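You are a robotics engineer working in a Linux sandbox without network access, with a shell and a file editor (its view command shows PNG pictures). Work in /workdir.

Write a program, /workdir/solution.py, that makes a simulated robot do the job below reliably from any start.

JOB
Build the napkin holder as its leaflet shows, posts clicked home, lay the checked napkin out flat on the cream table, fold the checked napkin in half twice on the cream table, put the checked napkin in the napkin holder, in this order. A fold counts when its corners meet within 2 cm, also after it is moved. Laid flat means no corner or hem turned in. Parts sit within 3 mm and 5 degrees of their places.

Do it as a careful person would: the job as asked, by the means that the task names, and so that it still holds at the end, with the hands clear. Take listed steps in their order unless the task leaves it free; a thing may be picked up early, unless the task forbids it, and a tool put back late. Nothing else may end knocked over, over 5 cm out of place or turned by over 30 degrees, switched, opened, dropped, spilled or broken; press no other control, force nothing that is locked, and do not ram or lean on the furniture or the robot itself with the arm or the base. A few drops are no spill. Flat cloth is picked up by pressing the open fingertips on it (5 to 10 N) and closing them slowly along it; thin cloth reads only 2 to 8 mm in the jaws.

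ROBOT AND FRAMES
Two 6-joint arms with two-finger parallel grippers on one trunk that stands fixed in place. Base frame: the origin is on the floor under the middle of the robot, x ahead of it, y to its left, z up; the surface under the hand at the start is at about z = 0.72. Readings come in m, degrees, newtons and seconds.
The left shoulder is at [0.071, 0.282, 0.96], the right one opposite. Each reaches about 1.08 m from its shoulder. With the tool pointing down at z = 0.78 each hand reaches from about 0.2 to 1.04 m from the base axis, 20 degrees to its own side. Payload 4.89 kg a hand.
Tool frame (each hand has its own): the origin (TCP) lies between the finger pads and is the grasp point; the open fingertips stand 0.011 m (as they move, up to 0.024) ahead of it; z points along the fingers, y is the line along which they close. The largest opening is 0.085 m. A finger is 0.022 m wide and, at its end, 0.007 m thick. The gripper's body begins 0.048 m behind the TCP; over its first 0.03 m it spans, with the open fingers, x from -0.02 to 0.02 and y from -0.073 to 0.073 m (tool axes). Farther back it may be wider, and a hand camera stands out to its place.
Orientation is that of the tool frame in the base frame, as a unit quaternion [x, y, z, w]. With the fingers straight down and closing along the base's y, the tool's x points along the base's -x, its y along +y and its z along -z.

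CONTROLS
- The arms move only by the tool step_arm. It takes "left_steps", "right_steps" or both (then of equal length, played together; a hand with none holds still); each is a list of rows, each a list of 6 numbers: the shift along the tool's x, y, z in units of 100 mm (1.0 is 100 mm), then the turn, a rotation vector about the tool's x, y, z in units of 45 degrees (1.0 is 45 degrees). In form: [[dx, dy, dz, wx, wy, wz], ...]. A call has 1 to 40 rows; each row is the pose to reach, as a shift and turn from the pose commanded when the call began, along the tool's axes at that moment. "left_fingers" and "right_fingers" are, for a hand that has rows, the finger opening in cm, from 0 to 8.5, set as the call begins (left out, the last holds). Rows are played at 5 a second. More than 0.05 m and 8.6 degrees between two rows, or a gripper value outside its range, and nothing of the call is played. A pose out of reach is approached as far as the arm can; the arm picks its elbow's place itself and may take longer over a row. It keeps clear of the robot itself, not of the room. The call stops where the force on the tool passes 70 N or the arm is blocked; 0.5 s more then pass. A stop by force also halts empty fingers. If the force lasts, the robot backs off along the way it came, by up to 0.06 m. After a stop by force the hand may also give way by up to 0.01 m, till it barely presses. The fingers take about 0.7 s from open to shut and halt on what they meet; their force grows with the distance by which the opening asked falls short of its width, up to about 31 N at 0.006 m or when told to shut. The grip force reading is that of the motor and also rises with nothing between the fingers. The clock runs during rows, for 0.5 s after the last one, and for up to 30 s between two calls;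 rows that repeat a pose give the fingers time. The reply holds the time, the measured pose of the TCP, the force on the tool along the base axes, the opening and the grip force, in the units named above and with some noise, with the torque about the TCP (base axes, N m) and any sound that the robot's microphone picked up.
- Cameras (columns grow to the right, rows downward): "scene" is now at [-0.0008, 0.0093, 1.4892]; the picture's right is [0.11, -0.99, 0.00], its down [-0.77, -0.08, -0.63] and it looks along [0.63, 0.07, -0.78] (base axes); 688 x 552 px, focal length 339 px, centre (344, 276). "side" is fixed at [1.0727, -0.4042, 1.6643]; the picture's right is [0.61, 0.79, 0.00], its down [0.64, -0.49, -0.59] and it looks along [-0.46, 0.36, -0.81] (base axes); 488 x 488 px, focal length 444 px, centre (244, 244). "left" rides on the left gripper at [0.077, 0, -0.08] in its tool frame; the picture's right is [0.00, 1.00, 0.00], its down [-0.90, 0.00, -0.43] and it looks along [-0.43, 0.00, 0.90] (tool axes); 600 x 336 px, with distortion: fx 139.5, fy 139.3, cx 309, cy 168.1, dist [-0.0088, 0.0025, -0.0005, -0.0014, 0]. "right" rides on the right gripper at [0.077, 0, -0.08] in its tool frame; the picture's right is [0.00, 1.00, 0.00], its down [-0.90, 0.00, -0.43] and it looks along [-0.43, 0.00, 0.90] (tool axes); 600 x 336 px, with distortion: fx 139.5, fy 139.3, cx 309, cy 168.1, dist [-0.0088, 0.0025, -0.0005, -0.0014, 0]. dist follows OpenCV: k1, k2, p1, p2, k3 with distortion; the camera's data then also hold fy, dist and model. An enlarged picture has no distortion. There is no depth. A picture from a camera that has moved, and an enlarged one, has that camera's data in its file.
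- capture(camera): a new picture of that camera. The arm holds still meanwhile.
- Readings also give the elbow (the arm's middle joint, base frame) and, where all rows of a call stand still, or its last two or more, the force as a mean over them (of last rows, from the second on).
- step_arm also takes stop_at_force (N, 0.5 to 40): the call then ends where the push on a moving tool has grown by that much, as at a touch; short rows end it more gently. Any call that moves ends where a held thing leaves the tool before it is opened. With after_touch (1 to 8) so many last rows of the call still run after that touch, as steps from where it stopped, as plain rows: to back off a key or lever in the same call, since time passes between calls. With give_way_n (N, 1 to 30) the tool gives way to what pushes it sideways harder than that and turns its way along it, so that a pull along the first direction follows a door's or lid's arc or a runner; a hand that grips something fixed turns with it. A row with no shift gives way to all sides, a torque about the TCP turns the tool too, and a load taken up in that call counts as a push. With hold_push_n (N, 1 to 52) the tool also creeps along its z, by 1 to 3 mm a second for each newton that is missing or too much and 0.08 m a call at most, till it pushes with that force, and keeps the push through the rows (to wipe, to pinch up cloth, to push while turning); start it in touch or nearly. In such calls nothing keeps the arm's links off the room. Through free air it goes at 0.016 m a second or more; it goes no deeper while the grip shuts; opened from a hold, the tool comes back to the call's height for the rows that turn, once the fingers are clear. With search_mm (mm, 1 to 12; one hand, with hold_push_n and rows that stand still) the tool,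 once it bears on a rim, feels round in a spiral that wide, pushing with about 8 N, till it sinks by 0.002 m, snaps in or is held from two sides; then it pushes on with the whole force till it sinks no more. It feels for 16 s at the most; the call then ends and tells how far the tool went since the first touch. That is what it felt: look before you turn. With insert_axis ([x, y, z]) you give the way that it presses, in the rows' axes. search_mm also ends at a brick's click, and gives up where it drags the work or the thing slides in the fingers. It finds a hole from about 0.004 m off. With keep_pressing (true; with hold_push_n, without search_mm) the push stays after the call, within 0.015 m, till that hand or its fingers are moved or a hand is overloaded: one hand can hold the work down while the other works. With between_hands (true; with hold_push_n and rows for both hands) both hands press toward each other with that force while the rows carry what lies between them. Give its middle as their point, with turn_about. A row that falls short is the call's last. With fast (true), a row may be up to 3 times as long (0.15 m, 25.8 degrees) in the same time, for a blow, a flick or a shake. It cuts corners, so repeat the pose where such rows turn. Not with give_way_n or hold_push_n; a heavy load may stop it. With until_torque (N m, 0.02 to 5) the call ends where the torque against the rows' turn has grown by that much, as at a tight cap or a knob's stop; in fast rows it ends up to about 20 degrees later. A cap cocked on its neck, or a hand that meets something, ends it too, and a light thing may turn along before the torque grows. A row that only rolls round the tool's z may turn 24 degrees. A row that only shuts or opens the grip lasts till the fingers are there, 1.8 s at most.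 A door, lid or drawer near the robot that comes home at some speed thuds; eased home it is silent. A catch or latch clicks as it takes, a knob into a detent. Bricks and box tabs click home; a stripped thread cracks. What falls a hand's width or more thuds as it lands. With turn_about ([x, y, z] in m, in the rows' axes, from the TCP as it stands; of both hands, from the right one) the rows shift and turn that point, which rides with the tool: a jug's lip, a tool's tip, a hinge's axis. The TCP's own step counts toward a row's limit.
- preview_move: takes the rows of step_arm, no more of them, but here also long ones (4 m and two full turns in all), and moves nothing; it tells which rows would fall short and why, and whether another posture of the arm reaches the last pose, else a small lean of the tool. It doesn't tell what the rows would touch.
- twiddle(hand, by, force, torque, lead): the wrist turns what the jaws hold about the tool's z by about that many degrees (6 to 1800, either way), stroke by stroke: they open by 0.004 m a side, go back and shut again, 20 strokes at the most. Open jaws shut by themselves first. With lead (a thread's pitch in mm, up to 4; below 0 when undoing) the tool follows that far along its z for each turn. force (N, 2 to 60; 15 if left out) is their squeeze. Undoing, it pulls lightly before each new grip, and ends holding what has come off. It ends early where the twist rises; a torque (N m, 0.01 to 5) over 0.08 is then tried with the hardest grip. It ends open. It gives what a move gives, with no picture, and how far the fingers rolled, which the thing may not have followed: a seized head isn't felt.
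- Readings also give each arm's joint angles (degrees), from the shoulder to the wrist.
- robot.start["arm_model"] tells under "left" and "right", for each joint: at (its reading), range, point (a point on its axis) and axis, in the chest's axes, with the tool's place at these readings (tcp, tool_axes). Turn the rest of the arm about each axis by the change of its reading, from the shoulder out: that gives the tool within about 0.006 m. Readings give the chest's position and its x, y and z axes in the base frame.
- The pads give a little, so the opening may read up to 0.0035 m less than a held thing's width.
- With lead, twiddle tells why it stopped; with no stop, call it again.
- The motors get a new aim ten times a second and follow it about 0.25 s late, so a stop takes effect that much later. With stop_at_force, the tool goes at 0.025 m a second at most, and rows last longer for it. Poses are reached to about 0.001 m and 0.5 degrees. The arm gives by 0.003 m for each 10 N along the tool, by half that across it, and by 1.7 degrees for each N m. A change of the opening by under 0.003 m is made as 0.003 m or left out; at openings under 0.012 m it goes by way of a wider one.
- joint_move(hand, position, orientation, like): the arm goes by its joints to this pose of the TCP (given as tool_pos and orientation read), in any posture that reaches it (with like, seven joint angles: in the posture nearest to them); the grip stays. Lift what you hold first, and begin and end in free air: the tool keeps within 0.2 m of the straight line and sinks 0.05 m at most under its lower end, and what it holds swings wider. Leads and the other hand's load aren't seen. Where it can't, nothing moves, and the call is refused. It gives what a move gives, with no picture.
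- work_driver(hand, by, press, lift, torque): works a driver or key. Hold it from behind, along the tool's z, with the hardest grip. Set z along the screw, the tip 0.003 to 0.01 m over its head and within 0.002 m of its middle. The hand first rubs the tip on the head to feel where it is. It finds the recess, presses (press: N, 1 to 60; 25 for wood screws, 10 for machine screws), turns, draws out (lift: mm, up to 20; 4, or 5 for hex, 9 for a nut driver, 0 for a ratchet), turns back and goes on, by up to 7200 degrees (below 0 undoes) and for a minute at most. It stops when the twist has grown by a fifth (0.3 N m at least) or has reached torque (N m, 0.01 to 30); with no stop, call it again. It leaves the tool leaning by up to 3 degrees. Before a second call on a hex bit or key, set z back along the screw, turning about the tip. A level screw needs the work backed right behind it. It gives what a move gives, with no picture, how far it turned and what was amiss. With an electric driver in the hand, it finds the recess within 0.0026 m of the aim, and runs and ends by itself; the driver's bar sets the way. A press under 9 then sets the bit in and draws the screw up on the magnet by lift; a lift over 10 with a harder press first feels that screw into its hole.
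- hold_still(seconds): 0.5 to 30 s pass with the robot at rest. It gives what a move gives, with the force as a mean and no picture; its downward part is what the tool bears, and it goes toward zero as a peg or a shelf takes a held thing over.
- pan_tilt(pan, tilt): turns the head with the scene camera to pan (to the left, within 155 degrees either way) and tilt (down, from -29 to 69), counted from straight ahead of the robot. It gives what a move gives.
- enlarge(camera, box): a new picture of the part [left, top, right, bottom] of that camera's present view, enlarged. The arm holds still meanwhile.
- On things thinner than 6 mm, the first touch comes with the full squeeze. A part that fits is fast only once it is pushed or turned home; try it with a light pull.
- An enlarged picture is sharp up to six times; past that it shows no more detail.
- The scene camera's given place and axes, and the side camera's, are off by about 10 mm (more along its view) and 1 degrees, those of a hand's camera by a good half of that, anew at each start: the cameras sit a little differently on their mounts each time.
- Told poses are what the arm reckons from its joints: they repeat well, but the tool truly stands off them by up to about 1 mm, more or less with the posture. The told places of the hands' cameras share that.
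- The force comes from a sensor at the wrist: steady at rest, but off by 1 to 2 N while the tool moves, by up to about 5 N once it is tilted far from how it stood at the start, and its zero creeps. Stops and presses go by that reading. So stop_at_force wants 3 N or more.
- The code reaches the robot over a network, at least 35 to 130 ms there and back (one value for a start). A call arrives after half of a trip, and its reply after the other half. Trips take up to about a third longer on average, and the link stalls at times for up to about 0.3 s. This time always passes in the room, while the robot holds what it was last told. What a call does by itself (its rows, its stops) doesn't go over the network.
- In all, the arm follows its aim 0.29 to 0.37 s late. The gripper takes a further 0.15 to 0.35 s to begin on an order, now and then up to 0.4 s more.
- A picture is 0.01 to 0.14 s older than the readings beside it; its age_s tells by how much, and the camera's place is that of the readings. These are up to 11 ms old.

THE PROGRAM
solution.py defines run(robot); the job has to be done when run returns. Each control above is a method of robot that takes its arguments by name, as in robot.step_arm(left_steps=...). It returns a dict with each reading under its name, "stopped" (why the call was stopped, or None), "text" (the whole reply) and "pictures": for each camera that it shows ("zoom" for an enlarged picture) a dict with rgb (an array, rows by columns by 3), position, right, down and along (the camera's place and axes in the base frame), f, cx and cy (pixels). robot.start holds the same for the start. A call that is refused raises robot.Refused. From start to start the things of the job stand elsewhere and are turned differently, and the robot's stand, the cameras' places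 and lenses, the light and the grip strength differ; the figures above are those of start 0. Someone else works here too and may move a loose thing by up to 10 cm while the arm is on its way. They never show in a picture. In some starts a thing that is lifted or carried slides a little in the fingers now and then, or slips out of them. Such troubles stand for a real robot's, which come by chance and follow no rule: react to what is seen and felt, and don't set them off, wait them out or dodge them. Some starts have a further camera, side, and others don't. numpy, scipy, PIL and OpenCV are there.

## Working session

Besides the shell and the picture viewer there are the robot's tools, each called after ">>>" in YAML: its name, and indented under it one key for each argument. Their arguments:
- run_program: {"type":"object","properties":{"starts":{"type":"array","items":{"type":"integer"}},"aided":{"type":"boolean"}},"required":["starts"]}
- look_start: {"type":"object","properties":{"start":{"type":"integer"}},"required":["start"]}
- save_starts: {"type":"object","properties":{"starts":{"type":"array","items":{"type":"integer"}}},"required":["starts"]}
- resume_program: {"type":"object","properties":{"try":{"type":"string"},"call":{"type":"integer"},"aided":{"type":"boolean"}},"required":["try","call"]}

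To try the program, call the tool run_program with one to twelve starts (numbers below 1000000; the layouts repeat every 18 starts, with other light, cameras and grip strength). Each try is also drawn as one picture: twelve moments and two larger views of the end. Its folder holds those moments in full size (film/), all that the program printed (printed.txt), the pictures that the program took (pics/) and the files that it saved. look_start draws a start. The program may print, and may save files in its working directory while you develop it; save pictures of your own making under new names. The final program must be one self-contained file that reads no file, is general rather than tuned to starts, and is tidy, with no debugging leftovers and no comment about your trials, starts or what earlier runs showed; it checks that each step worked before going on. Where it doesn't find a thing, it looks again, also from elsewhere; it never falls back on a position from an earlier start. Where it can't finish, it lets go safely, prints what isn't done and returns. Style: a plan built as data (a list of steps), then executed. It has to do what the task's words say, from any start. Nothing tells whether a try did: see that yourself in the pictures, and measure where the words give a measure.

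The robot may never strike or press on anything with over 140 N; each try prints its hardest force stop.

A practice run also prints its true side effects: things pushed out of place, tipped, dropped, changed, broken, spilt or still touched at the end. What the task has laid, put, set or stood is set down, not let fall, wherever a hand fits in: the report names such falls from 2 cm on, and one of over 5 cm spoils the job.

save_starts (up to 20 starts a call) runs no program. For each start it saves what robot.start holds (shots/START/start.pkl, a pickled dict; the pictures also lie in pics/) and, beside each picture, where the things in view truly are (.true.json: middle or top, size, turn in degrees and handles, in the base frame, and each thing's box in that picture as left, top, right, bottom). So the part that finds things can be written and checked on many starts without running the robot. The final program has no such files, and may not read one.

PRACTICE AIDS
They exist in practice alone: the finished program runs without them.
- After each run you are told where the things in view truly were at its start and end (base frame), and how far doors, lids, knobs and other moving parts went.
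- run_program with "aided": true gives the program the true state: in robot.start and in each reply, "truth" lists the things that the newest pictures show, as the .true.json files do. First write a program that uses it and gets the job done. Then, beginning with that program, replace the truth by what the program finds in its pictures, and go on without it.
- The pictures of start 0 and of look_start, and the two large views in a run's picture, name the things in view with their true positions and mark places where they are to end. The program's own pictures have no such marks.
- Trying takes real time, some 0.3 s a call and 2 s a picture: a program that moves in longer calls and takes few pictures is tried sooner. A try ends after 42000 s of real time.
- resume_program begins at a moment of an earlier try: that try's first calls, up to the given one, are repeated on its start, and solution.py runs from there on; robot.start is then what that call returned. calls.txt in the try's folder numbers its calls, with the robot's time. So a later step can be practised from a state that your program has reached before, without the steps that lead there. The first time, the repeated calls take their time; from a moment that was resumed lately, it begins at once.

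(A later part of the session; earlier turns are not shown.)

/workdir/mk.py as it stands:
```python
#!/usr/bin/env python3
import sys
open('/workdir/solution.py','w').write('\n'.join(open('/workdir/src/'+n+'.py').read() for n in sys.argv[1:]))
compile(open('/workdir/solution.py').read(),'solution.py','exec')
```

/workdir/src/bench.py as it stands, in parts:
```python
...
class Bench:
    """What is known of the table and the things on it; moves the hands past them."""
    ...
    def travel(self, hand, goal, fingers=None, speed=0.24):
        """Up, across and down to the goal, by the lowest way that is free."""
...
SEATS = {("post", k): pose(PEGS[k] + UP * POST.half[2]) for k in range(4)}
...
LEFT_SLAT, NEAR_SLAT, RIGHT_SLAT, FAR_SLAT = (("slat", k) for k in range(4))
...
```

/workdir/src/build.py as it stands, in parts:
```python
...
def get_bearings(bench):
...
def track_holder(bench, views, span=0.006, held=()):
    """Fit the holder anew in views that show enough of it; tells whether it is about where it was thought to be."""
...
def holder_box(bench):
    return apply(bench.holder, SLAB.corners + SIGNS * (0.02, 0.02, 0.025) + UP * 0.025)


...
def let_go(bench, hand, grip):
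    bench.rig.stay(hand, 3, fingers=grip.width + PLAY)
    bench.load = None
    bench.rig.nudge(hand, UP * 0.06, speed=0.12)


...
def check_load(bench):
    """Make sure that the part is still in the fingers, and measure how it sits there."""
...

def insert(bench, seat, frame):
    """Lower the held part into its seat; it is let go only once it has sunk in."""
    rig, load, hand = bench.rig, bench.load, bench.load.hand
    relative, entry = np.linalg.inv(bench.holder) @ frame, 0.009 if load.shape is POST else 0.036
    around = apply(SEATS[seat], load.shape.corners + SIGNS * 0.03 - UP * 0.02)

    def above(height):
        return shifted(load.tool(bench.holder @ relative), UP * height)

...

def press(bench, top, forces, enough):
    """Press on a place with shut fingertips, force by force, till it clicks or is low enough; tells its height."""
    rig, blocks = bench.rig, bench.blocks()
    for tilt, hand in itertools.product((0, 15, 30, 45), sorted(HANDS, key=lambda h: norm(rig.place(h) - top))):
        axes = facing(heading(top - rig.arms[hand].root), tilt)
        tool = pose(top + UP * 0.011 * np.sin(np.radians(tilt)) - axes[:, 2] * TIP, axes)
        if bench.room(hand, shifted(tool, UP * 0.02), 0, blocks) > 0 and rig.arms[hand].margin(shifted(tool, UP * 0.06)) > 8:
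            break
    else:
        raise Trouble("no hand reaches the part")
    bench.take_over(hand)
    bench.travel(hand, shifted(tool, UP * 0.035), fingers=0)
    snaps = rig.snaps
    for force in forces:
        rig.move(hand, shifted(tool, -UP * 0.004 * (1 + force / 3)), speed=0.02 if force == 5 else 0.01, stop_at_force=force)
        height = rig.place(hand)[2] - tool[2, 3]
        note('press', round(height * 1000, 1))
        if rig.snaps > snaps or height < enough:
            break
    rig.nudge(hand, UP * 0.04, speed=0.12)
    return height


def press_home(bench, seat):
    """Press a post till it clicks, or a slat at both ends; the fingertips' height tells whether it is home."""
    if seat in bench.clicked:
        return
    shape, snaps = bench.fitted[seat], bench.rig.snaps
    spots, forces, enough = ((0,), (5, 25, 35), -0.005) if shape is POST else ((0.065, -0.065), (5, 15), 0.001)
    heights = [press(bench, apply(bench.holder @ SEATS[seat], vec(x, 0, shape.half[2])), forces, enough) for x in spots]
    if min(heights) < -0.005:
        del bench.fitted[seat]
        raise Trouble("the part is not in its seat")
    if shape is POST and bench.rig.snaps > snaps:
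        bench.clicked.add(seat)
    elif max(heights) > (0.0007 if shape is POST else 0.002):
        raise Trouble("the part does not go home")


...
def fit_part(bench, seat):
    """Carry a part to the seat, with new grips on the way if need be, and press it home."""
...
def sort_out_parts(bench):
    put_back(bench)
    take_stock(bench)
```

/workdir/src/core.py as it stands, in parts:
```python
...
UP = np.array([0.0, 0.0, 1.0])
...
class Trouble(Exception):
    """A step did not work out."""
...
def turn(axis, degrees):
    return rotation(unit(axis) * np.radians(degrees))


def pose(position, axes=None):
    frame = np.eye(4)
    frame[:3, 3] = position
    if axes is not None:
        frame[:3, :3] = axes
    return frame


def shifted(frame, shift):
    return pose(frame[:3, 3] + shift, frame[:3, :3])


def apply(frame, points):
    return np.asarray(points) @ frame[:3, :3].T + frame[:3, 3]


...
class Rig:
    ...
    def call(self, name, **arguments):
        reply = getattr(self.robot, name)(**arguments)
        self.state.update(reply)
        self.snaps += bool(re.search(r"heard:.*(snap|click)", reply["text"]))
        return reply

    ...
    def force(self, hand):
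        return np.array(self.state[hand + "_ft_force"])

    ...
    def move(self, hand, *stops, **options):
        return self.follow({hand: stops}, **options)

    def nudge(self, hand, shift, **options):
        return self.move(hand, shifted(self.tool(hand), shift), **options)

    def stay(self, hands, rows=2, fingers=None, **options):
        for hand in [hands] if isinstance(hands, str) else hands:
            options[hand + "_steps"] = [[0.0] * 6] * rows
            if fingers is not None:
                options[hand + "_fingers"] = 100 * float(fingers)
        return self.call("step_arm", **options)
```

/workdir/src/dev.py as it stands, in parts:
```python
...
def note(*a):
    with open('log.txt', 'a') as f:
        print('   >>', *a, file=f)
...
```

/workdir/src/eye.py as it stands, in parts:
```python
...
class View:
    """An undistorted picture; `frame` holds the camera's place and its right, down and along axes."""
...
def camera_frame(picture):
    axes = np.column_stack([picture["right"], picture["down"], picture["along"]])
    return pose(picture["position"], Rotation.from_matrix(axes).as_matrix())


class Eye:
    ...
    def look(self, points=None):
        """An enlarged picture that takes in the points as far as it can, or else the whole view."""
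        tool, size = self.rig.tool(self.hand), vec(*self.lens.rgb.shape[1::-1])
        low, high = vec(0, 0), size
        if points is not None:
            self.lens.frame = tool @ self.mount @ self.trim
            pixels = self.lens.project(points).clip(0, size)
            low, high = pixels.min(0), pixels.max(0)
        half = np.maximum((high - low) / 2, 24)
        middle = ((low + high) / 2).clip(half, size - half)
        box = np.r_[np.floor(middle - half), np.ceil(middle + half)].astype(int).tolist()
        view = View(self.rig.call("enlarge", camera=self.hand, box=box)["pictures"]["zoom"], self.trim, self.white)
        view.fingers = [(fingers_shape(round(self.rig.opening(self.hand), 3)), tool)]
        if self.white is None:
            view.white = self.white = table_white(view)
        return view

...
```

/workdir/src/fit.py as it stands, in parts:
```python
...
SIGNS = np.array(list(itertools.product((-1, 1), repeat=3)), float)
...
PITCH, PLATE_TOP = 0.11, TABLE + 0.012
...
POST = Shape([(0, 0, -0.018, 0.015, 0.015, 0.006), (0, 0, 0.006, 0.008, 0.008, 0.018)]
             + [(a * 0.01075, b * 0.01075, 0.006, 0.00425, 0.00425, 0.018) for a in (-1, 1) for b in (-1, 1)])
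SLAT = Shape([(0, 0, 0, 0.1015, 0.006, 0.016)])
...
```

```bash
cd /workdir && python3 - <<'E'
def sub(f,a,b):
    s=open(f).read(); assert s.count(a)==1,(f,a,s.count(a)); open(f,'w').write(s.replace(a,b))
sub('src/eye.py','''        view = View(self.rig.call("enlarge", camera=self.hand, box=box)["pictures"]["zoom"], self.trim, self.white)
''','''        picture = self.rig.call("enlarge", camera=self.hand, box=box)["pictures"]["zoom"]
        # The camera's place is reckoned from the tool's reading, so that the two can't disagree.
        place = self.rig.place(self.hand) + camera_frame(picture)[:3, :3] @ self.mount[:3, :3].T @ self.mount[:3, 3]
        view = View({**picture, "position": place}, self.trim, self.white)
''')
E
./mk.py core eye fit find bench build dev m1; ls runs/019_start16/film | head -3; grep -n "left the tool" -B1 runs/019_start16/log.txt | cut -c1-200; grep ">> stock" runs/019_start16/log.txt | head -3
```

```text
00_0s.png
01_21s.png
02_46s.png
93-   >> pic 11 held
94:#57 t=101.1 real=121 step_arm {'right_steps': 14} | r [0.5435, -0.3453, 0.8333] F[0.7, 0.2, -0.2] o=0.0 g=22.3 stopped in row 4 (right hand): the held thing left the tool; the commanded pose is now
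95:   >> TROUBLE the right hand did not get there: stopped in row 4 (right hand): the held thing left the tool; the commanded pose is now the measured one
--
157-   >> pic 22 held
158:#89 t=158.0 real=196 step_arm {'right_steps': 23} | r [0.5339, -0.3073, 0.8305] F[-0.6, 0.3, -0.6] o=0.0 g=17.1 heard: thud / stopped in row 20 (right hand): the held thing left the tool; the comm
159:   >> TROUBLE the right hand did not get there: stopped in row 20 (right hand): the held thing left the tool; the commanded pose is now the measured one
   >> stock 0 [[0.327, -0.007, 0.736], [0.375, -0.002, 0.736], [0.589, -0.222, 0.736], [0.554, -0.186, 0.736], [0.341, -0.166, 0.735], [0.414, -0.279, 0.735], [0.528, -0.325, 0.735], [0.522, -0.404, 0.735]]
   >> stock 0 [[0.327, -0.007, 0.736], [0.375, -0.002, 0.736], [0.589, -0.222, 0.736], [0.554, -0.186, 0.736], [0.341, -0.166, 0.735], [0.513, -0.383, 0.735], [0.414, -0.279, 0.735]]
   >> stock 0 [[0.327, -0.007, 0.736], [0.375, -0.003, 0.736], [0.554, -0.186, 0.736], [0.592, -0.223, 0.736], [0.341, -0.166, 0.735], [0.515, -0.317, 0.735]]
```

>>> run_program:
  starts: [13,7,2,11,9,16]

```text
start 13: the program ran to its end; ended at 371 s after 202 calls; force stops 0; side effects: nh rail1 is still touched; picture: runs/020_start13/film.png
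truly, at the start (base frame, m): oak slat middle [0.737, 0.072, 0.736], turned -90.0 degrees; oak slat middle [0.691, 0.088, 0.736], turned -86.0 degrees; oak slat middle [0.927, -0.212, 0.736], turned -176.0 degrees; oak slat middle [0.916, -0.137, 0.736], turned 167.0 degrees; grooved post middle [0.754, -0.136, 0.744], turned -85.0 degrees; grooved post middle [0.742, -0.278, 0.735], turned -118.0 degrees; grooved post middle [0.748, -0.334, 0.735], turned 35.0 degrees; grooved post middle [0.674, -0.138, 0.735], turned 145.0 degrees; checked napkin middle [0.894, 0.387, 0.741], its own corners [[0.839, 0.386, 0.723], [0.945, 0.301, 0.722], [0.872, 0.421, 0.758], [0.827, 0.497, 0.721]], 17% lying open; cream table top [0.985, -0.27, 0.72], turned -90.0 degrees; napkin holder top [0.89, 0.045, 0.732], turned -90.0 degrees
truly, at the end (base frame, m): oak slat middle [0.737, 0.072, 0.736], turned -90.0 degrees; oak slat middle [0.89, 0.154, 0.822], turned 1.0 degrees; oak slat middle [0.927, -0.212, 0.736], turned -176.0 degrees; oak slat middle [0.916, -0.137, 0.736], turned 167.0 degrees; grooved post middle [1.0, 0.155, 0.756], turned -90.0 degrees; grooved post middle [0.78, -0.065, 0.756], turned -89.0 degrees; grooved post middle [0.78, 0.155, 0.756], turned -180.0 degrees; grooved post middle [1.0, -0.065, 0.756], turned -180.0 degrees; checked napkin middle [0.894, 0.387, 0.741], its own corners [[0.839, 0.386, 0.723], [0.945, 0.301, 0.722], [0.872, 0.421, 0.758], [0.827, 0.497, 0.721]], 17% lying open; cream table top [0.985, -0.27, 0.72], turned -90.0 degrees; napkin holder top [0.89, 0.045, 0.732], turned -90.0 degrees; napkin holder middle [0.89, 0.045, 0.73], turned -90.0 degrees
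('slat', 0) the part does not go in
('slat', 0) the part does not go in
('slat', 0) the part does not go in

start 7: the program ran to its end; ended at 419 s after 241 calls; force stops 0; side effects: nh rail1 is still touched; picture: runs/020_start7/film.png
truly, at the start (base frame, m): oak slat middle [0.28, -0.111, 0.736], turned -94.0 degrees; oak slat middle [0.234, -0.118, 0.736], turned 96.0 degrees; oak slat middle [0.431, -0.274, 0.736], turned -1.0 degrees; oak slat middle [0.463, -0.315, 0.736], turned 0.0 degrees; grooved post middle [0.349, -0.465, 0.735], turned 113.0 degrees; grooved post middle [0.281, -0.339, 0.735], turned -110.0 degrees; grooved post middle [0.453, -0.394, 0.735], turned -45.0 degrees; grooved post middle [0.252, -0.271, 0.735], turned 173.0 degrees; checked napkin middle [0.447, 0.315, 0.741], its own corners [[0.399, 0.328, 0.722], [0.473, 0.229, 0.721], [0.461, 0.373, 0.746], [0.404, 0.431, 0.722]], 21% lying open; cream table top [0.535, -0.42, 0.72], turned -90.0 degrees; napkin holder top [0.44, -0.105, 0.732], turned -90.0 degrees; napkin holder leaflet middle [0.684, -0.355, 0.853], turned -91.0 degrees; napkin holder middle [0.44, -0.105, 0.73], turned -90.0 degrees
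truly, at the end (base frame, m): oak slat middle [0.44, -0.037, 0.76], turned 112.0 degrees; oak slat middle [0.38, -0.182, 0.806], turned -157.0 degrees; oak slat middle [0.431, -0.274, 0.736], turned -1.0 degrees; oak slat middle [0.463, -0.315, 0.736], turned 0.0 degrees; grooved post middle [0.278, -0.224, 0.756], turned 112.0 degrees; grooved post middle [0.398, 0.064, 0.756], turned -68.0 degrees; grooved post middle [0.482, -0.14, 0.756], turned 112.0 degrees; grooved post middle [0.194, -0.02, 0.756], turned 22.0 degrees; checked napkin middle [0.447, 0.315, 0.741], its own corners [[0.399, 0.328, 0.722], [0.473, 0.229, 0.721], [0.461, 0.373, 0.746], [0.404, 0.431, 0.722]], 21% lying open; cream table top [0.535, -0.42, 0.72], turned -90.0 degrees; napkin holder top [0.338, -0.08, 0.732], turned -158.0 degrees; napkin holder middle [0.338, -0.08, 0.73], turned -158.0 degrees; napkin holder leaflet middle [0.684, -0.355, 0.853], turned -91.0 degrees; child t-shirt middle [0.457, -0.85, 0.742], its own corners (two of the hem, then the upper outer ends) [[0.407, -0.873, 0.723], [0.461, -0.844, 0.722], [0.49, -0.912, 0.721], [0.413, -0.735, 0.722]], the middle of its top edge [0.502, -0.815, 0.722], 22% lying open
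('slat', 2) the part does not go in
('slat', 2) the part does not go in
('slat', 2) the part does not go in

start 2: the program ran to its end; ended at 356 s after 203 calls; force stops 0; side effects: nh rail1 is still touched; picture: runs/020_start2/film.png
truly, at the start (base frame, m): oak slat middle [0.673, 0.055, 0.736], turned -97.0 degrees; oak slat middle [0.618, -0.005, 0.736], turned -94.0 degrees; oak slat middle [0.863, -0.12, 0.736], turned 0.0 degrees; oak slat middle [0.962, -0.248, 0.736], turned 127.0 degrees; grooved post middle [0.741, -0.319, 0.735], turned 112.0 degrees; grooved post middle [0.656, -0.28, 0.735], turned -30.0 degrees; grooved post middle [0.768, -0.171, 0.735], turned 94.0 degrees; grooved post middle [0.853, -0.263, 0.735], turned 158.0 degrees; checked napkin middle [0.893, 0.466, 0.739], its own corners [[0.841, 0.461, 0.738], [0.896, 0.364, 0.723], [0.904, 0.504, 0.756], [0.843, 0.587, 0.721]], 22% lying open; cream table top [0.935, -0.27, 0.72], turned -90.0 degrees; napkin holder top [0.84, 0.045, 0.732], turned -90.0 degrees; napkin holder middle [0.84, 0.045, 0.73], turned -90.0 degrees
truly, at the end (base frame, m): oak slat middle [0.673, 0.055, 0.736], turned -97.0 degrees; oak slat middle [0.834, 0.154, 0.817], turned 0.0 degrees; oak slat middle [0.863, -0.12, 0.736], turned 0.0 degrees; oak slat middle [0.962, -0.248, 0.736], turned 127.0 degrees; grooved post middle [0.95, -0.064, 0.756], turned -179.0 degrees; grooved post middle [0.728, 0.154, 0.756], turned -89.0 degrees; grooved post middle [0.948, 0.156, 0.756], turned -180.0 degrees; grooved post middle [0.73, -0.066, 0.756], turned -88.0 degrees; checked napkin middle [0.893, 0.466, 0.739], its own corners [[0.841, 0.461, 0.738], [0.896, 0.364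, 0.723], [0.904, 0.504, 0.756], [0.843, 0.587, 0.721]], 22% lying open; cream table top [0.935, -0.27, 0.72], turned -90.0 degrees; napkin holder top [0.839, 0.045, 0.732], turned -90.0 degrees; napkin holder middle [0.839, 0.045, 0.73], turned -90.0 degrees
('slat', 0) the part does not go in
('slat', 0) the part does not go in
('slat', 0) the part does not go in

start 11: the program ran to its end; ended at 551 s after 321 calls; force stops 0; side effects: nh rail2 is still touched; picture: runs/020_start11/film.png
truly, at the start (base frame, m): oak slat middle [0.658, -0.175, 0.736], turned -89.0 degrees; oak slat middle [0.62, -0.31, 0.736], turned -91.0 degrees; oak slat middle [0.843, -0.386, 0.736], turned 10.0 degrees; oak slat middle [0.838, -0.555, 0.736], turned -152.0 degrees; grooved post middle [0.665, -0.618, 0.735], turned -56.0 degrees; grooved post middle [0.702, -0.53, 0.735], turned 2.0 degrees; grooved post middle [0.791, -0.447, 0.744], turned -85.0 degrees; grooved post middle [0.692, -0.428, 0.735], turned 23.0 degrees; checked napkin middle [0.856, 0.144, 0.743], its own corners [[0.797, 0.176, 0.723], [0.845, 0.055, 0.723], [0.957, 0.051, 0.721], [0.863, 0.279, 0.721]], 25% lying open; cream table top [0.935, -0.52, 0.72], turned -90.0 degrees; napkin holder top [0.84, -0.205, 0.732], turned -90.0 degrees
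truly, at the end (base frame, m): oak slat middle [0.839, -0.315, 0.76], turned 0.0 degrees; oak slat middle [0.839, -0.094, 0.76], turned 0.0 degrees; oak slat middle [0.949, -0.205, 0.823], turned 90.0 degrees; oak slat middle [0.729, -0.203, 0.76], turned -90.0 degrees; grooved post middle [0.949, -0.095, 0.756], turned 180.0 degrees; grooved post middle [0.949, -0.315, 0.756], turned 180.0 degrees; grooved post middle [0.729, -0.314, 0.756], turned -180.0 degrees; grooved post middle [0.729, -0.094, 0.756], turned 180.0 degrees; checked napkin middle [0.856, 0.144, 0.743], its own corners [[0.797, 0.176, 0.723], [0.845, 0.055, 0.723], [0.957, 0.051, 0.721], [0.863, 0.279, 0.721]], 25% lying open; cream table top [0.935, -0.52, 0.72], turned -90.0 degrees; napkin holder top [0.839, -0.204, 0.732], turned -90.0 degrees; napkin holder middle [0.839, -0.204, 0.73], turned -90.0 degrees; napkin holder leaflet middle [1.098, -0.38, 0.853], turned -87.0 degrees
('slat', 2) the part does not go in
('slat', 2) the part does not go in
('slat', 3) the part does not go in
('slat', 3) the part does not go in
('slat', 3) the part does not go in

start 9: the program ran to its end; ended at 414 s after 241 calls; force stops 0; side effects: none; picture: runs/020_start9/film.png
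truly, at the start (base frame, m): oak slat middle [0.331, 0.16, 0.736], turned 90.0 degrees; oak slat middle [0.282, 0.166, 0.736], turned -102.0 degrees; oak slat middle [0.518, -0.016, 0.736], turned 4.0 degrees; oak slat middle [0.513, -0.129, 0.736], turned 29.0 degrees; grooved post middle [0.407, -0.273, 0.735], turned 31.0 degrees; grooved post middle [0.356, -0.192, 0.735], turned -154.0 degrees; grooved post middle [0.325, -0.008, 0.735], turned -26.0 degrees; grooved post middle [0.323, -0.083, 0.735], turned 136.0 degrees; checked napkin middle [0.484, 0.549, 0.739], its own corners [[0.437, 0.563, 0.731], [0.495, 0.455, 0.724], [0.521, 0.632, 0.739], [0.471, 0.677, 0.721]], 17% lying open; cream table top [0.585, -0.17, 0.72], turned -90.0 degrees; napkin holder top [0.49, 0.145, 0.732], turned -90.0 degrees; napkin holder leaflet middle [0.784, -0.056, 0.853], turned -81.0 degrees; napkin holder middle [0.49, 0.145, 0.73], turned -90.0 degrees
truly, at the end (base frame, m): oak slat middle [0.49, 0.034, 0.76], turned 180.0 degrees; oak slat middle [0.49, 0.254, 0.76], turned 0.0 degrees; oak slat middle [0.6, 0.144, 0.76], turned 90.0 degrees; oak slat middle [0.38, 0.145, 0.76], turned -90.0 degrees; grooved post middle [0.6, 0.254, 0.756], turned 180.0 degrees; grooved post middle [0.379, 0.035, 0.756], turned 0.0 degrees; grooved post middle [0.38, 0.255, 0.756], turned -90.0 degrees; grooved post middle [0.599, 0.034, 0.756], turned 91.0 degrees; checked napkin middle [0.484, 0.549, 0.739], its own corners [[0.437, 0.563, 0.731], [0.495, 0.455, 0.724], [0.521, 0.632, 0.739], [0.471, 0.677, 0.721]], 17% lying open; cream table top [0.585, -0.17, 0.72], turned -90.0 degrees; napkin holder top [0.49, 0.144, 0.732], turned -90.0 degrees; napkin holder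 middle [0.49, 0.144, 0.73], turned -90.0 degrees; napkin holder leaflet middle [0.784, -0.056, 0.853], turned -81.0 degrees; child t-shirt middle [0.507, -0.6, 0.742], its own corners (two of the hem, then the upper outer ends) [[0.457, -0.623, 0.723], [0.511, -0.594, 0.722], [0.539, -0.662, 0.721], [0.463, -0.485, 0.722]], the middle of its top edge [0.552, -0.565, 0.722], 22% lying open; folded t-shirt middle [0.43, -0.985, 0.751], turned -89.0 degrees; folded t-shirt middle [0.44, -0.981, 0.73], turned -91.0 degrees
('slat', 2) the part does not go in
done 4 518

start 16: the program ran to its end; ended at 418 s after 236 calls; force stops 0; side effects: nh rail0 is still touched; picture: runs/020_start16/film.png
truly, at the start (base frame, m): oak slat middle [0.374, 0.002, 0.736], turned -88.0 degrees; oak slat middle [0.326, -0.004, 0.736], turned -81.0 degrees; oak slat middle [0.554, -0.183, 0.736], turned 1.0 degrees; oak slat middle [0.588, -0.219, 0.736], turned -2.0 degrees; grooved post middle [0.526, -0.322, 0.735], turned 172.0 degrees; grooved post middle [0.519, -0.401, 0.735], turned -72.0 degrees; grooved post middle [0.34, -0.163, 0.735], turned -143.0 degrees; grooved post middle [0.412, -0.275, 0.735], turned -113.0 degrees; checked napkin middle [0.569, 0.338, 0.741], its own corners [[0.517, 0.345, 0.734], [0.577, 0.25, 0.722], [0.649, 0.351, 0.721], [0.518, 0.461, 0.721]], 20% lying open; cream table top [0.635, -0.32, 0.72], turned -90.0 degrees; napkin holder top [0.54, -0.005, 0.732], turned -90.0 degrees; napkin holder leaflet middle [0.821, -0.305, 0.853], turned -93.0 degrees; napkin holder middle [0.54, -0.005, 0.73], turned -90.0 degrees
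truly, at the end (base frame, m): oak slat middle [0.539, -0.116, 0.827], turned 0.0 degrees; oak slat middle [0.54, 0.104, 0.76], turned 180.0 degrees; oak slat middle [0.554, -0.183, 0.736], turned 1.0 degrees; oak slat middle [0.588, -0.219, 0.736], turned -2.0 degrees; grooved post middle [0.65, 0.104, 0.756], turned -180.0 degrees; grooved post middle [0.649, -0.116, 0.756], turned 90.0 degrees; grooved post middle [0.429, -0.115, 0.756], turned -2.0 degrees; grooved post middle [0.43, 0.105, 0.756], turned -1.0 degrees; checked napkin middle [0.569, 0.338, 0.741], its own corners [[0.517, 0.345, 0.734], [0.577, 0.25, 0.722], [0.649, 0.351, 0.721], [0.518, 0.461, 0.721]], 20% lying open; cream table top [0.635, -0.32, 0.72], turned -90.0 degrees; napkin holder top [0.54, -0.006, 0.732], turned -90.0 degrees; napkin holder middle [0.54, -0.006, 0.73], turned -90.0 degrees; brass hinge middle [0.422, 0.81, 0.769], turned -90.0 degrees; napkin holder leaflet middle [0.821, -0.305, 0.853], turned -93.0 degrees; brass hinge middle [0.422, 0.89, 0.769], turned -90.0 degrees; locking peg middle [0.478, 0.81, 0.751], turned -90.0 degrees
truly, parts that move: left front window handle turns from 0 (shut) to 90 (open) degrees: 0 at the start, 0 to 0 on the way, 0 at the end
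('slat', 2) the part does not go in
('slat', 2) the part does not go in
('slat', 2) the part does not go in
```

```bash
cd /workdir && for s in 9 7 16 11 13 2; do echo "== $s"; awk "/leg \('slat'/{p=1} p" runs/020_start$s/log.txt | grep -E ">> (leg|touch|search|push|press|TROUBLE|before)" | sed -E 's/(\.[0-9])[0-9]+/\1/g; s/ +/ /g; s/ >> //' | tr '\n' ' ' | sed 's/leg/\nleg/g' | cut -c1-260; echo; done; grep -E ">> (touch|search)" runs/020_start*/log.txt | awk -F'[][]' '{split($2,a," "); if (a[3]<10 && a[3]>-4) printf "%.1f ", a[3]}'
```

```text
== 9

leg ('slat', 0) 1.2 True right [(0, 78), (0, 180)] before [ 0.5 -0.6 40.2 ] [0.1 0.2 0.0] touch [0.6 0.2 0.2 ] push [0.3 0.2 0.2 ] press 0.2 press 0.1 
leg ('slat', 2) 1.2 True right [(0, -90), (0, 0)] before [-0.0 0.3 40.1] [-0.2 -0.1 0.3 ] touch [-0.0 0.2 34.8] search [ 0.2 -0.9 16.0] push [ 0.3 -0.8 16.0] TROUBLE the part does not go in 
leg ('slat', 2) 1.2 True right [(0, -90), (0, 0)] before [-0.5 0.5 39.9] [ 0.1 -0.1 -0.0 ] touch [ 0.0 -0.3 -0.1] push [ 0.0 -0.3 -0.2] press 0.1 press 0.3 
leg ('slat', 1) 1.2 True right [(0, 29), (0, -90)] before [ 0.9 0.6 40.2] [-0.4 -0.2 0.1] touch [ 0.6 0.4 35.6] search [-0.1 -0.4 -0.4] push [-0.1 -0.3 -0.4] press 0.1 press 0.2 
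leg ('slat', 3) 2.2 True right [(20, 3), (20, 90)] before [-0.0 -0.4 40.0] [-0.2 0.0 0.0] touch [-0.2 0.4 0.3] push [-0.1 0.2 0.2] press 0.2 press 0.1 

== 7

leg ('slat', 0) 1.2 True right [(0, -94), (0, 180)] before [-0.4 0.1 39.6] [-0.0 -0.2 0.2] touch [ 0.1 0.0 -0.1] push [ 0.1 0.0 -0.1] press -0.1 press 0.0 
leg ('slat', 2) 2.1 True left [(0, -84), (0, 0)] before [ 1.1 0.1 39.9] [ 0.3 0.1 -0.0] touch [-0.2 0.0 20.2] search [-0.1 0.3 15.9] push [-0.1 0.3 15.9] TROUBLE the part does not go in 
leg ('slat', 2) 2.2 True left [(0, -85), (0, 0)] before [-0.0 -0.2 40.0] [0.4 0.0 0.0] touch [-0.7 -0.4 14.1] search [-0.9 -0.4 9.1] push [-0.9 -0.4 9.0] TROUBLE the part does not go in 
leg ('slat', 2) 2.4 True left [(0, -68), (0, 22)] before [ 0.1 -0.3 39.6 ] [0.1 0.2 0.0] touch [-0.2 0.3 -2.6 ] push [ -0.1 -0.2 -10.2 ] TROUBLE the part does not go in 

== 16

leg ('slat', 0) 1.2 True right [(0, -81), (0, -180)] before [ 0.0 0.2 39.7] [-0.1 0.2 0.2] touch [ 0.3 -0.5 0.1] push [ 0.2 -0.4 0.1] press 0.1 press 0.3 
leg ('slat', 2) 1.2 True right [(0, -88), (0, 0)] before [-0.0 -0.1 40.4] [-0.3 0.3 -0.1] touch [ 0.5 0.5 26.7] search [ 0.0 0.3 -0.9] push [ 0.1 0.3 -0.9] TROUBLE the part does not go in 
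leg ('slat', 2) 1.2 True right [(0, -87), (0, 0)] before [-0.1 -0.3 40.3] [ 0.1 0.3 -0.2 ] touch [ 0.7 0.0 33.0] search [-0.9 0.4 15.9] push [-0.8 0.3 15.9] TROUBLE the part does not go in 
leg ('slat', 2) 1.2 True right [(0, -85), (0, 0)] before [ 0.1 -0.6 40.5] [-0.0 0.1 0.1] touch [ 0.4 -0.0 34.4] search [-0.1 -0.0 20.3] push [-0.1 -0.0 20.1] TROUBLE the part does not go in 

== 11

leg ('slat', 0) 1.2 True right [(0, -90), (0, 0)] before [ 0.0 0.2 39.9] [0.4 0.1 0.1] touch [ 0.3 -0.0 34.7] search [ 1.3 -0.5 -0.3] push [ 1.3 -0.5 -0.3] press -0.5 press -0.2 
leg ('slat', 2) 1.2 True right [(0, -89), (0, 0)] before [ 0.1 -0.1 40.1] [ 0. -0. 0.0] touch [ 0.5 -0.2 21.1] search [-0.2 -0.1 15.6] push [-0.2 -0.1 15.5] TROUBLE the part does not go in 
leg ('slat', 2) 1.2 True right [(0, -89), (0, 0)] before [-0.6 0.2 39.3] [ 0.1 0.1 -0.0] touch [ 0.0 0.0 21.4] search [-1.5 -0.2 16.2] push [-1.5 -0.1 16.2] TROUBLE the part does not go in 
leg ('slat', 2) 1.2 True right [(0, -90), (0, 0)] before [-0.8 -0.6 39.9 ] [0.3 0.1 0.0] touch [ 0.1 -0.3 -0.0 ] push [ 0.3 -0.3 -0.0 ] press -0.2 press -0.1 
leg ('slat', 1) 1.2 True right [(0, -151), (0, -90)] before [ 0.0 -0.4 40.4] [0.2 0.0 0.1] touch [ 0.0 0.0 -0.2] push [ 0.0 0.0 -0.2] press 0.0 press -0.2 
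leg ('slat', 3) 1.8 True right [(20, 10), (20, 90)] before [ 0.0 0.0 39.8 ] [-0.2 -0.0 -0.2 ] touch [-0.1 0.6 16.5 ] search [ 0.3 0.8 16.1 ] push [ 0.2 0.8 16.1 ] TROUBLE the part does not go in 
leg ('slat', 3) 1.9 True right [(20, 10), (20, 90)] before [ 0.2 -0.0 39.8] [-0.2 0.1 -0.1] touch [-0.0 0.6 20.3] search [-0.9 0.5 15.6] push [-0.8 0.5 15.6] TROUBLE the part does not go in 
leg ('slat', 3) 1.9 True right [(20, 11), (20, 90)] before [ 0.0 -0.2 39.3] [-0.2 0.1 0.3] touch [-0.3 0.3 16.1] search [-1.0 0.1 16.0] push [-0.9 0.2 16.0] TROUBLE the part does not go in 

== 13

leg ('slat', 0) 1.8 True left [(0, -85), (0, 1)] before [ 0.2 -0.5 40.5] [0.1 0.2 0.0] touch [ 0.3 0.5 20.7] search [ 0.9 0.4 20.0] push [ 0.9 0.3 16.3] TROUBLE the part does not go in 
leg ('slat', 0) 1.8 True left [(0, -85), (0, 1)] before [-0.0 -0.5 40.5 ] [ 0.1 0.1 -0.4] touch [ 0.6 -0.5 22.6 ] search [-0.1 0.8 16.1 ] push [-0.1 0.8 16.1 ] TROUBLE the part does not go in 
leg ('slat', 0) 1.8 True left [(0, -86), (0, 1)] before [ 0.2 0.0 39.9] [ 0.1 0.1 -0.0] touch [ 0.5 0.0 20.5] search [ 1.1 1.1 16.4] push [ 1.1 1.1 16.4] TROUBLE the part does not go in 

== 2

leg ('slat', 0) 1.8 True right [(20, -93), (20, 1)] before [-0.0 -0.1 40.3] [0.1 0.0 0.1 ] touch [ 0.3 -0.5 25.3] search [-1.4 0.1 10.4] push [-1.4 0.2 10.4] TROUBLE the part does not go in 
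leg ('slat', 0) 1.8 True right [(20, -93), (20, 1)] before [-0.1 0.2 39.8] [-0.0 0.0 -0.0] touch [ 0.1 0.3 19.9] search [-2.4 0.9 10.5] push [-2.3 0.9 10.4] TROUBLE the part does not go in 
leg ('slat', 0) 1.8 True right [(20, -92), (20, 1)] before [ 0.3 0.1 39.7] [-0.2 0.1 -0.3] touch [-0.7 0.3 11.7] search [-3.0 -0.1 10.0] push [-2.8 -0.1 10.0] TROUBLE the part does not go in 

9.0 -0.9 8.2 1.1 7.3 1.3 -0.0 -0.4 -0.0 -0.2 2.0 9.3 2.4 7.7 0.4 8.2 0.0 8.4 -1.3 -0.2 7.7 -0.1 7.7 1.6 0.1 -0.9 7.9 1.5 9.5 0.4 8.7 -0.9 9.9 -1.6 6.7 -0.7 8.9 2.1 7.9 -0.9 9.6 0.0 -0.1 9.2 -2.7 2.6 8.2 0.9 6.4 -1.0 8.1 -0.7 0.2 -0.2 -0.5 0.3 
```

```bash
cd /workdir && python3 - <<'E'
s=open('src/build.py').read()
a=s.index('def insert('); b=s.index('def press(')
s=s[:a]+'''def enter_post(bench, seat, seated):
    """Lower the post onto its peg, feeling round for it if need be; tells whether it has sunk in."""
    rig, load, snaps = bench.rig, bench.load, bench.rig.snaps
    rig.move(load.hand, shifted(seated, UP * 0.013), speed=0.05)
    rig.move(load.hand, shifted(seated, -UP * 0.003), speed=0.02, stop_at_force=5)
    note('touch', (rig.tool(load.hand) - seated)[:3, 3] * 1000)
    if rig.place(load.hand)[2] > seated[2, 3] + 0.005:
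        rig.stay(load.hand, 5, hold_push_n=12, search_mm=4, insert_axis=(-seated[2, :3]).tolist())
        note('search', (rig.tool(load.hand) - seated)[:3, 3] * 1000)
    rig.nudge(load.hand, -UP * 0.01, speed=0.015, stop_at_force=10)
    if rig.snaps > snaps:
        bench.clicked.add(seat)
    elif apply(check_load(bench), POST.corners)[:, 2].max() > PLATE_TOP + 2 * POST.half[2] + 0.0035:
        rig.nudge(load.hand, UP * 0.02, speed=0.06)
        return False
    return True


def enter_slat(bench, seat, seated):
    """Dip one lower corner of the slat into its groove, slide it to the groove's back and side by feel,
    straighten it and lower it; tells whether it is to stay there."""
    rig, hand, frame = bench.rig, bench.load.hand, bench.holder @ SEATS[seat]
    along, across, corner = frame[:3, 0], frame[:3, 1], SLAT.half * (1, -1, -1)
    lever = apply(np.linalg.inv(seated) @ frame, corner)

    def swung(tool, axis, degrees, shift=0.0):
        pivot = apply(tool, lever)
        return pose(pivot + shift, turn(axis, degrees)) @ shifted(tool, -pivot)

    def feel(shift):
        stopped = rig.nudge(hand, shift, speed=0.008, stop_at_force=4)["stopped"]
        note('feel', bool(stopped), (apply(np.linalg.inv(frame) @ rig.tool(hand), lever) - corner) * 1000)

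    ready = swung(swung(seated, along, 12), across, 1.5, UP * 0.04 + 0.0025 * (across - along))
    rig.move(hand, ready, speed=0.05, rest=1)
    rig.move(hand, shifted(ready, -UP * 0.007), speed=0.01, stop_at_force=4)
    feel(along * 0.006)
    rig.move(hand, swung(rig.tool(hand), across, -1.5, -along * 0.0003), speed=0.01)
    feel(-across * 0.007)
    tool = rig.tool(hand)
    rig.move(hand, *[swung(tool, along, -3 * k, (across * 0.0001 - UP * 0.001) * k) for k in range(1, 5)], speed=0.01)
    note('upright', rig.force(hand))
    rig.nudge(hand, -UP * 0.04, speed=0.02, stop_at_force=6)
    note('down', (apply(np.linalg.inv(frame) @ rig.tool(hand), lever) - corner) * 1000)
    # A slat that resists being drawn out again is wedged in both grooves, and pressing its ends frees it.
    return rig.place(hand)[2] < seated[2, 3] + 0.006 or bool(
        rig.move(hand, at_rest := shifted(rig.tool(hand), UP * 0.05), stop_at_force=7)["stopped"])


def insert(bench, seat, frame):
    """Bring the held part over its seat, look at both once more and put it in."""
    rig, load, hand = bench.rig, bench.load, bench.load.hand
    relative = np.linalg.inv(bench.holder) @ frame
    entry, enter, tries = (0.017, enter_post, 3) if load.shape is POST else (0.05, enter_slat, 1)
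    for _ in range(tries):
        bench.travel(hand, shifted(load.tool(bench.holder @ relative), UP * (entry + 0.06)), speed=0.2)
        held = [(load.shape, check_load(bench))]
        views = [bench.eyes[hand].look(holder_box(bench))]
        if not track_holder(bench, views, held=held):
            raise Trouble("the holder is no longer where it was")
        rig.move(hand, shifted(load.tool(bench.holder @ relative), UP * entry), speed=0.1, rest=1)
        held.append((load.shape, check_load(bench)))
        views.append(bench.eyes[hand].look(apply(bench.holder @ SEATS[seat], load.shape.corners + SIGNS * 0.03 - UP * 0.02)))
        track_holder(bench, views, 0.002, held)
        if enter(bench, seat, load.tool(bench.holder @ relative)):
            bench.fitted[seat] = load.shape
            return let_go(bench, hand, load.grip)
    raise Trouble("the part does not go in")


'''+s[b:]
s=s.replace('''bool(
        rig.move(hand, at_rest := shifted(rig.tool(hand), UP * 0.05), stop_at_force=7)["stopped"])''','''bool(rig.nudge(hand, UP * 0.05, stop_at_force=7)["stopped"])''')
a=s.index('    spots, forces, enough = '); b=s.index('    if min(heights) < -0.005')
s=s[:a]+'''    spots = apply(bench.holder @ SEATS[seat], [(x, 0, shape.half[2]) for x in ((0,) if shape is POST else (0.075, -0.075))])
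    if shape is POST:
        heights = [press(bench, spots[0], (5, 25, 35), -0.005)]
    else:
        heights = [press(bench, spot, (5,), 0) for spot in spots]
        for _ in range(4):
            if max(heights) > 0.001:
                high = int(np.argmax(heights))
                heights[high] = press(bench, spots[high], (5, 15, 25), max(0.001, min(heights) - 0.004))
'''+s[b:]
open('src/build.py','w').write(s)
E
./mk.py core eye fit find bench build dev m1; cat > src/m2.py <<'E'
def run(robot):
    "posts are in: redo bearings, then the slats"
    bench = Bench(robot)
    bench.fitted = {('post', k): POST for k in range(4)}; bench.clicked = set(bench.fitted)
    get_bearings(bench)
    for seat in [LEFT_SLAT, RIGHT_SLAT, NEAR_SLAT, FAR_SLAT]:
        for attempt in range(3):
            try:
                if attempt: sort_out_parts(bench)
                fit_part(bench, seat); break
            except Trouble as e:
                print(seat, e); note('TROUBLE', e)
        else:
            return
E
```

```text
(no output)
```

>>> run_program:
  starts: [13,7,2,11,16]

```text
start 13: the program ran to its end; ended at 503 s after 284 calls; force stops 0; side effects: none; picture: runs/021_start13/film.png
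truly, at the start (base frame, m): oak slat middle [0.737, 0.072, 0.736], turned -90.0 degrees; oak slat middle [0.691, 0.088, 0.736], turned -86.0 degrees; oak slat middle [0.927, -0.212, 0.736], turned -176.0 degrees; oak slat middle [0.916, -0.137, 0.736], turned 167.0 degrees; grooved post middle [0.754, -0.136, 0.744], turned -85.0 degrees; grooved post middle [0.742, -0.278, 0.735], turned -118.0 degrees; grooved post middle [0.748, -0.334, 0.735], turned 35.0 degrees; grooved post middle [0.674, -0.138, 0.735], turned 145.0 degrees; checked napkin middle [0.894, 0.387, 0.741], its own corners [[0.839, 0.386, 0.723], [0.945, 0.301, 0.722], [0.872, 0.421, 0.758], [0.827, 0.497, 0.721]], 17% lying open; cream table top [0.985, -0.27, 0.72], turned -90.0 degrees; napkin holder top [0.89, 0.045, 0.732], turned -90.0 degrees
truly, at the end (base frame, m): oak slat middle [0.801, -0.066, 0.76], turned 179.0 degrees; oak slat middle [0.804, 0.153, 0.76], turned -1.0 degrees; oak slat middle [0.912, 0.042, 0.76], turned -91.0 degrees; oak slat middle [0.692, 0.045, 0.76], turned -91.0 degrees; grooved post middle [0.914, 0.152, 0.756], turned -90.0 degrees; grooved post middle [0.694, 0.155, 0.756], turned 179.0 degrees; grooved post middle [0.691, -0.065, 0.756], turned -90.0 degrees; grooved post middle [0.911, -0.068, 0.756], turned -180.0 degrees; checked napkin middle [0.894, 0.387, 0.741], its own corners [[0.839, 0.386, 0.723], [0.945, 0.301, 0.722], [0.872, 0.421, 0.758], [0.827, 0.497, 0.721]], 17% lying open; cream table top [0.985, -0.27, 0.72], turned -90.0 degrees; napkin holder top [0.802, 0.044, 0.732], turned -91.0 degrees; napkin holder middle [0.802, 0.044, 0.73], turned -91.0 degrees
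('post', 1) the fingers did not shut on the part
done 4 599

start 7: the program ran to its end; ended at 512 s after 299 calls; force stops 0; side effects: none; picture: runs/021_start7/film.png
truly, at the start (base frame, m): oak slat middle [0.28, -0.111, 0.736], turned -94.0 degrees; oak slat middle [0.234, -0.118, 0.736], turned 96.0 degrees; oak slat middle [0.431, -0.274, 0.736], turned -1.0 degrees; oak slat middle [0.463, -0.315, 0.736], turned 0.0 degrees; grooved post middle [0.349, -0.465, 0.735], turned 113.0 degrees; grooved post middle [0.281, -0.339, 0.735], turned -110.0 degrees; grooved post middle [0.453, -0.394, 0.735], turned -45.0 degrees; grooved post middle [0.252, -0.271, 0.735], turned 173.0 degrees; checked napkin middle [0.447, 0.315, 0.741], its own corners [[0.399, 0.328, 0.722], [0.473, 0.229, 0.721], [0.461, 0.373, 0.746], [0.404, 0.431, 0.722]], 21% lying open; cream table top [0.535, -0.42, 0.72], turned -90.0 degrees; napkin holder top [0.44, -0.105, 0.732], turned -90.0 degrees; napkin holder leaflet middle [0.684, -0.355, 0.853], turned -91.0 degrees; napkin holder middle [0.44, -0.105, 0.73], turned -90.0 degrees
truly, at the end (base frame, m): oak slat middle [0.441, 0.006, 0.76], turned -180.0 degrees; oak slat middle [0.441, -0.215, 0.76], turned -180.0 degrees; oak slat middle [0.33, -0.104, 0.76], turned -90.0 degrees; oak slat middle [0.551, -0.105, 0.76], turned 90.0 degrees; grooved post middle [0.551, -0.214, 0.756], turned 90.0 degrees; grooved post middle [0.33, 0.005, 0.756], turned 0.0 degrees; grooved post middle [0.55, 0.006, 0.756], turned 179.0 degrees; grooved post middle [0.331, -0.215, 0.756], turned 90.0 degrees; checked napkin middle [0.447, 0.315, 0.741], its own corners [[0.399, 0.328, 0.722], [0.473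, 0.229, 0.721], [0.461, 0.373, 0.746], [0.404, 0.431, 0.722]], 21% lying open; cream table top [0.535, -0.42, 0.72], turned -90.0 degrees; napkin holder top [0.441, -0.105, 0.732], turned -90.0 degrees; napkin holder middle [0.441, -0.105, 0.73], turned -90.0 degrees; shutter rail middle [0.475, 0.79, 0.816], turned -90.0 degrees; shutter rail middle [0.475, 0.71, 0.816], turned -90.0 degrees; brass hinge middle [0.322, 0.79, 0.769], turned -90.0 degrees; brass hinge middle [0.322, 0.71, 0.769], turned -90.0 degrees
('post', 2) the holder is no longer where it was
('slat', 2) the part does not go in
done 4 621

start 2: the program ran to its end; ended at 221 s after 127 calls; force stops 0; side effects: none; picture: runs/021_start2/film.png
truly, at the start (base frame, m): oak slat middle [0.673, 0.055, 0.736], turned -97.0 degrees; oak slat middle [0.618, -0.005, 0.736], turned -94.0 degrees; oak slat middle [0.863, -0.12, 0.736], turned 0.0 degrees; oak slat middle [0.962, -0.248, 0.736], turned 127.0 degrees; grooved post middle [0.741, -0.319, 0.735], turned 112.0 degrees; grooved post middle [0.656, -0.28, 0.735], turned -30.0 degrees; grooved post middle [0.768, -0.171, 0.735], turned 94.0 degrees; grooved post middle [0.853, -0.263, 0.735], turned 158.0 degrees; checked napkin middle [0.893, 0.466, 0.739], its own corners [[0.841, 0.461, 0.738], [0.896, 0.364, 0.723], [0.904, 0.504, 0.756], [0.843, 0.587, 0.721]], 22% lying open; cream table top [0.935, -0.27, 0.72], turned -90.0 degrees; napkin holder top [0.84, 0.045, 0.732], turned -90.0 degrees; napkin holder middle [0.84, 0.045, 0.73], turned -90.0 degrees
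truly, at the end (base frame, m): oak slat middle [0.673, 0.055, 0.736], turned -97.0 degrees; oak slat middle [0.618, -0.005, 0.736], turned -94.0 degrees; oak slat middle [0.863, -0.12, 0.736], turned 0.0 degrees; oak slat middle [0.962, -0.248, 0.736], turned 127.0 degrees; grooved post middle [0.741, -0.319, 0.735], turned 112.0 degrees; grooved post middle [0.657, -0.28, 0.735], turned -26.0 degrees; grooved post middle [0.95, 0.155, 0.756], turned 179.0 degrees; grooved post middle [0.853, -0.263, 0.735], turned 158.0 degrees; checked napkin middle [0.893, 0.466, 0.739], its own corners [[0.841, 0.461, 0.738], [0.896, 0.364, 0.723], [0.904, 0.504, 0.756], [0.843, 0.587, 0.721]], 22% lying open; cream table top [0.935, -0.27, 0.72], turned -90.0 degrees; napkin holder top [0.84, 0.045, 0.732], turned -90.0 degrees; napkin holder middle [0.84, 0.045, 0.73], turned -90.0 degrees
('post', 0) the right hand did not get there: stopped in row 7 (right hand): the held thing left the tool; the commanded pose is now the measured one
('post', 3) the part does not go in
('post', 3) the part is no longer where it was
('post', 3) the part is no longer where it was

start 11: the program ran to its end; ended at 402 s after 237 calls; force stops 0; side effects: none; picture: runs/021_start11/film.png
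truly, at the start (base frame, m): oak slat middle [0.658, -0.175, 0.736], turned -89.0 degrees; oak slat middle [0.62, -0.31, 0.736], turned -91.0 degrees; oak slat middle [0.843, -0.386, 0.736], turned 10.0 degrees; oak slat middle [0.838, -0.555, 0.736], turned -152.0 degrees; grooved post middle [0.665, -0.618, 0.735], turned -56.0 degrees; grooved post middle [0.702, -0.53, 0.735], turned 2.0 degrees; grooved post middle [0.791, -0.447, 0.744], turned -85.0 degrees; grooved post middle [0.692, -0.428, 0.735], turned 23.0 degrees; checked napkin middle [0.856, 0.144, 0.743], its own corners [[0.797, 0.176, 0.723], [0.845, 0.055, 0.723], [0.957, 0.051, 0.721], [0.863, 0.279, 0.721]], 25% lying open; cream table top [0.935, -0.52, 0.72], turned -90.0 degrees; napkin holder top [0.84, -0.205, 0.732], turned -90.0 degrees
truly, at the end (base frame, m): oak slat middle [0.84, -0.315, 0.76], turned 0.0 degrees; oak slat middle [0.839, -0.095, 0.76], turned 0.0 degrees; oak slat middle [0.949, -0.205, 0.76], turned 90.0 degrees; oak slat middle [0.729, -0.205, 0.76], turned -90.0 degrees; grooved post middle [0.949, -0.315, 0.756], turned -179.0 degrees; grooved post middle [0.729, -0.095, 0.756], turned 179.0 degrees; grooved post middle [0.949, -0.095, 0.756], turned -180.0 degrees; grooved post middle [0.729, -0.315, 0.756], turned -90.0 degrees; checked napkin middle [0.856, 0.144, 0.743], its own corners [[0.797, 0.176, 0.723], [0.845, 0.055, 0.723], [0.957, 0.051, 0.721], [0.863, 0.279, 0.721]], 25% lying open; cream table top [0.935, -0.52, 0.72], turned -90.0 degrees; napkin holder top [0.839, -0.205, 0.732], turned -90.0 degrees; napkin holder middle [0.839, -0.205, 0.73], turned -90.0 degrees; napkin holder leaflet middle [1.098, -0.38, 0.853], turned -87.0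 degrees
('post', 1) the fingers did not shut on the part
done 4 484

start 16: the program ran to its end; ended at 434 s after 259 calls; force stops 0; side effects: none; picture: runs/021_start16/film.png
truly, at the start (base frame, m): oak slat middle [0.374, 0.002, 0.736], turned -88.0 degrees; oak slat middle [0.326, -0.004, 0.736], turned -81.0 degrees; oak slat middle [0.554, -0.183, 0.736], turned 1.0 degrees; oak slat middle [0.588, -0.219, 0.736], turned -2.0 degrees; grooved post middle [0.526, -0.322, 0.735], turned 172.0 degrees; grooved post middle [0.519, -0.401, 0.735], turned -72.0 degrees; grooved post middle [0.34, -0.163, 0.735], turned -143.0 degrees; grooved post middle [0.412, -0.275, 0.735], turned -113.0 degrees; checked napkin middle [0.569, 0.338, 0.741], its own corners [[0.517, 0.345, 0.734], [0.577, 0.25, 0.722], [0.649, 0.351, 0.721], [0.518, 0.461, 0.721]], 20% lying open; cream table top [0.635, -0.32, 0.72], turned -90.0 degrees; napkin holder top [0.54, -0.005, 0.732], turned -90.0 degrees; napkin holder leaflet middle [0.821, -0.305, 0.853], turned -93.0 degrees; napkin holder middle [0.54, -0.005, 0.73], turned -90.0 degrees
truly, at the end (base frame, m): oak slat middle [0.54, -0.115, 0.76], turned 0.0 degrees; oak slat middle [0.54, 0.105, 0.76], turned -180.0 degrees; oak slat middle [0.43, -0.005, 0.76], turned -90.0 degrees; oak slat middle [0.65, -0.005, 0.76], turned 90.0 degrees; grooved post middle [0.65, 0.105, 0.756], turned -180.0 degrees; grooved post middle [0.65, -0.115, 0.756], turned 90.0 degrees; grooved post middle [0.43, -0.115, 0.756], turned 90.0 degrees; grooved post middle [0.43, 0.105, 0.756], turned -89.0 degrees; checked napkin middle [0.569, 0.338, 0.741], its own corners [[0.517, 0.345, 0.734],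 [0.577, 0.25, 0.722], [0.649, 0.351, 0.721], [0.518, 0.461, 0.721]], 20% lying open; cream table top [0.635, -0.32, 0.72], turned -90.0 degrees; napkin holder top [0.54, -0.005, 0.732], turned -90.0 degrees; napkin holder middle [0.54, -0.005, 0.73], turned -90.0 degrees; brass hinge middle [0.422, 0.81, 0.769], turned -90.0 degrees; brass hinge middle [0.422, 0.89, 0.769], turned -90.0 degrees; locking peg middle [0.478, 0.81, 0.751], turned -90.0 degrees; shutter rail middle [0.575, 0.81, 0.816], turned -90.0 degrees
truly, parts that move: left front window handle turns from 0 (shut) to 90 (open) degrees: 0 at the start, 0 to 0 on the way, 0 at the end
('slat', 2) the part has slipped in or out of the fingers
done 4 518
```

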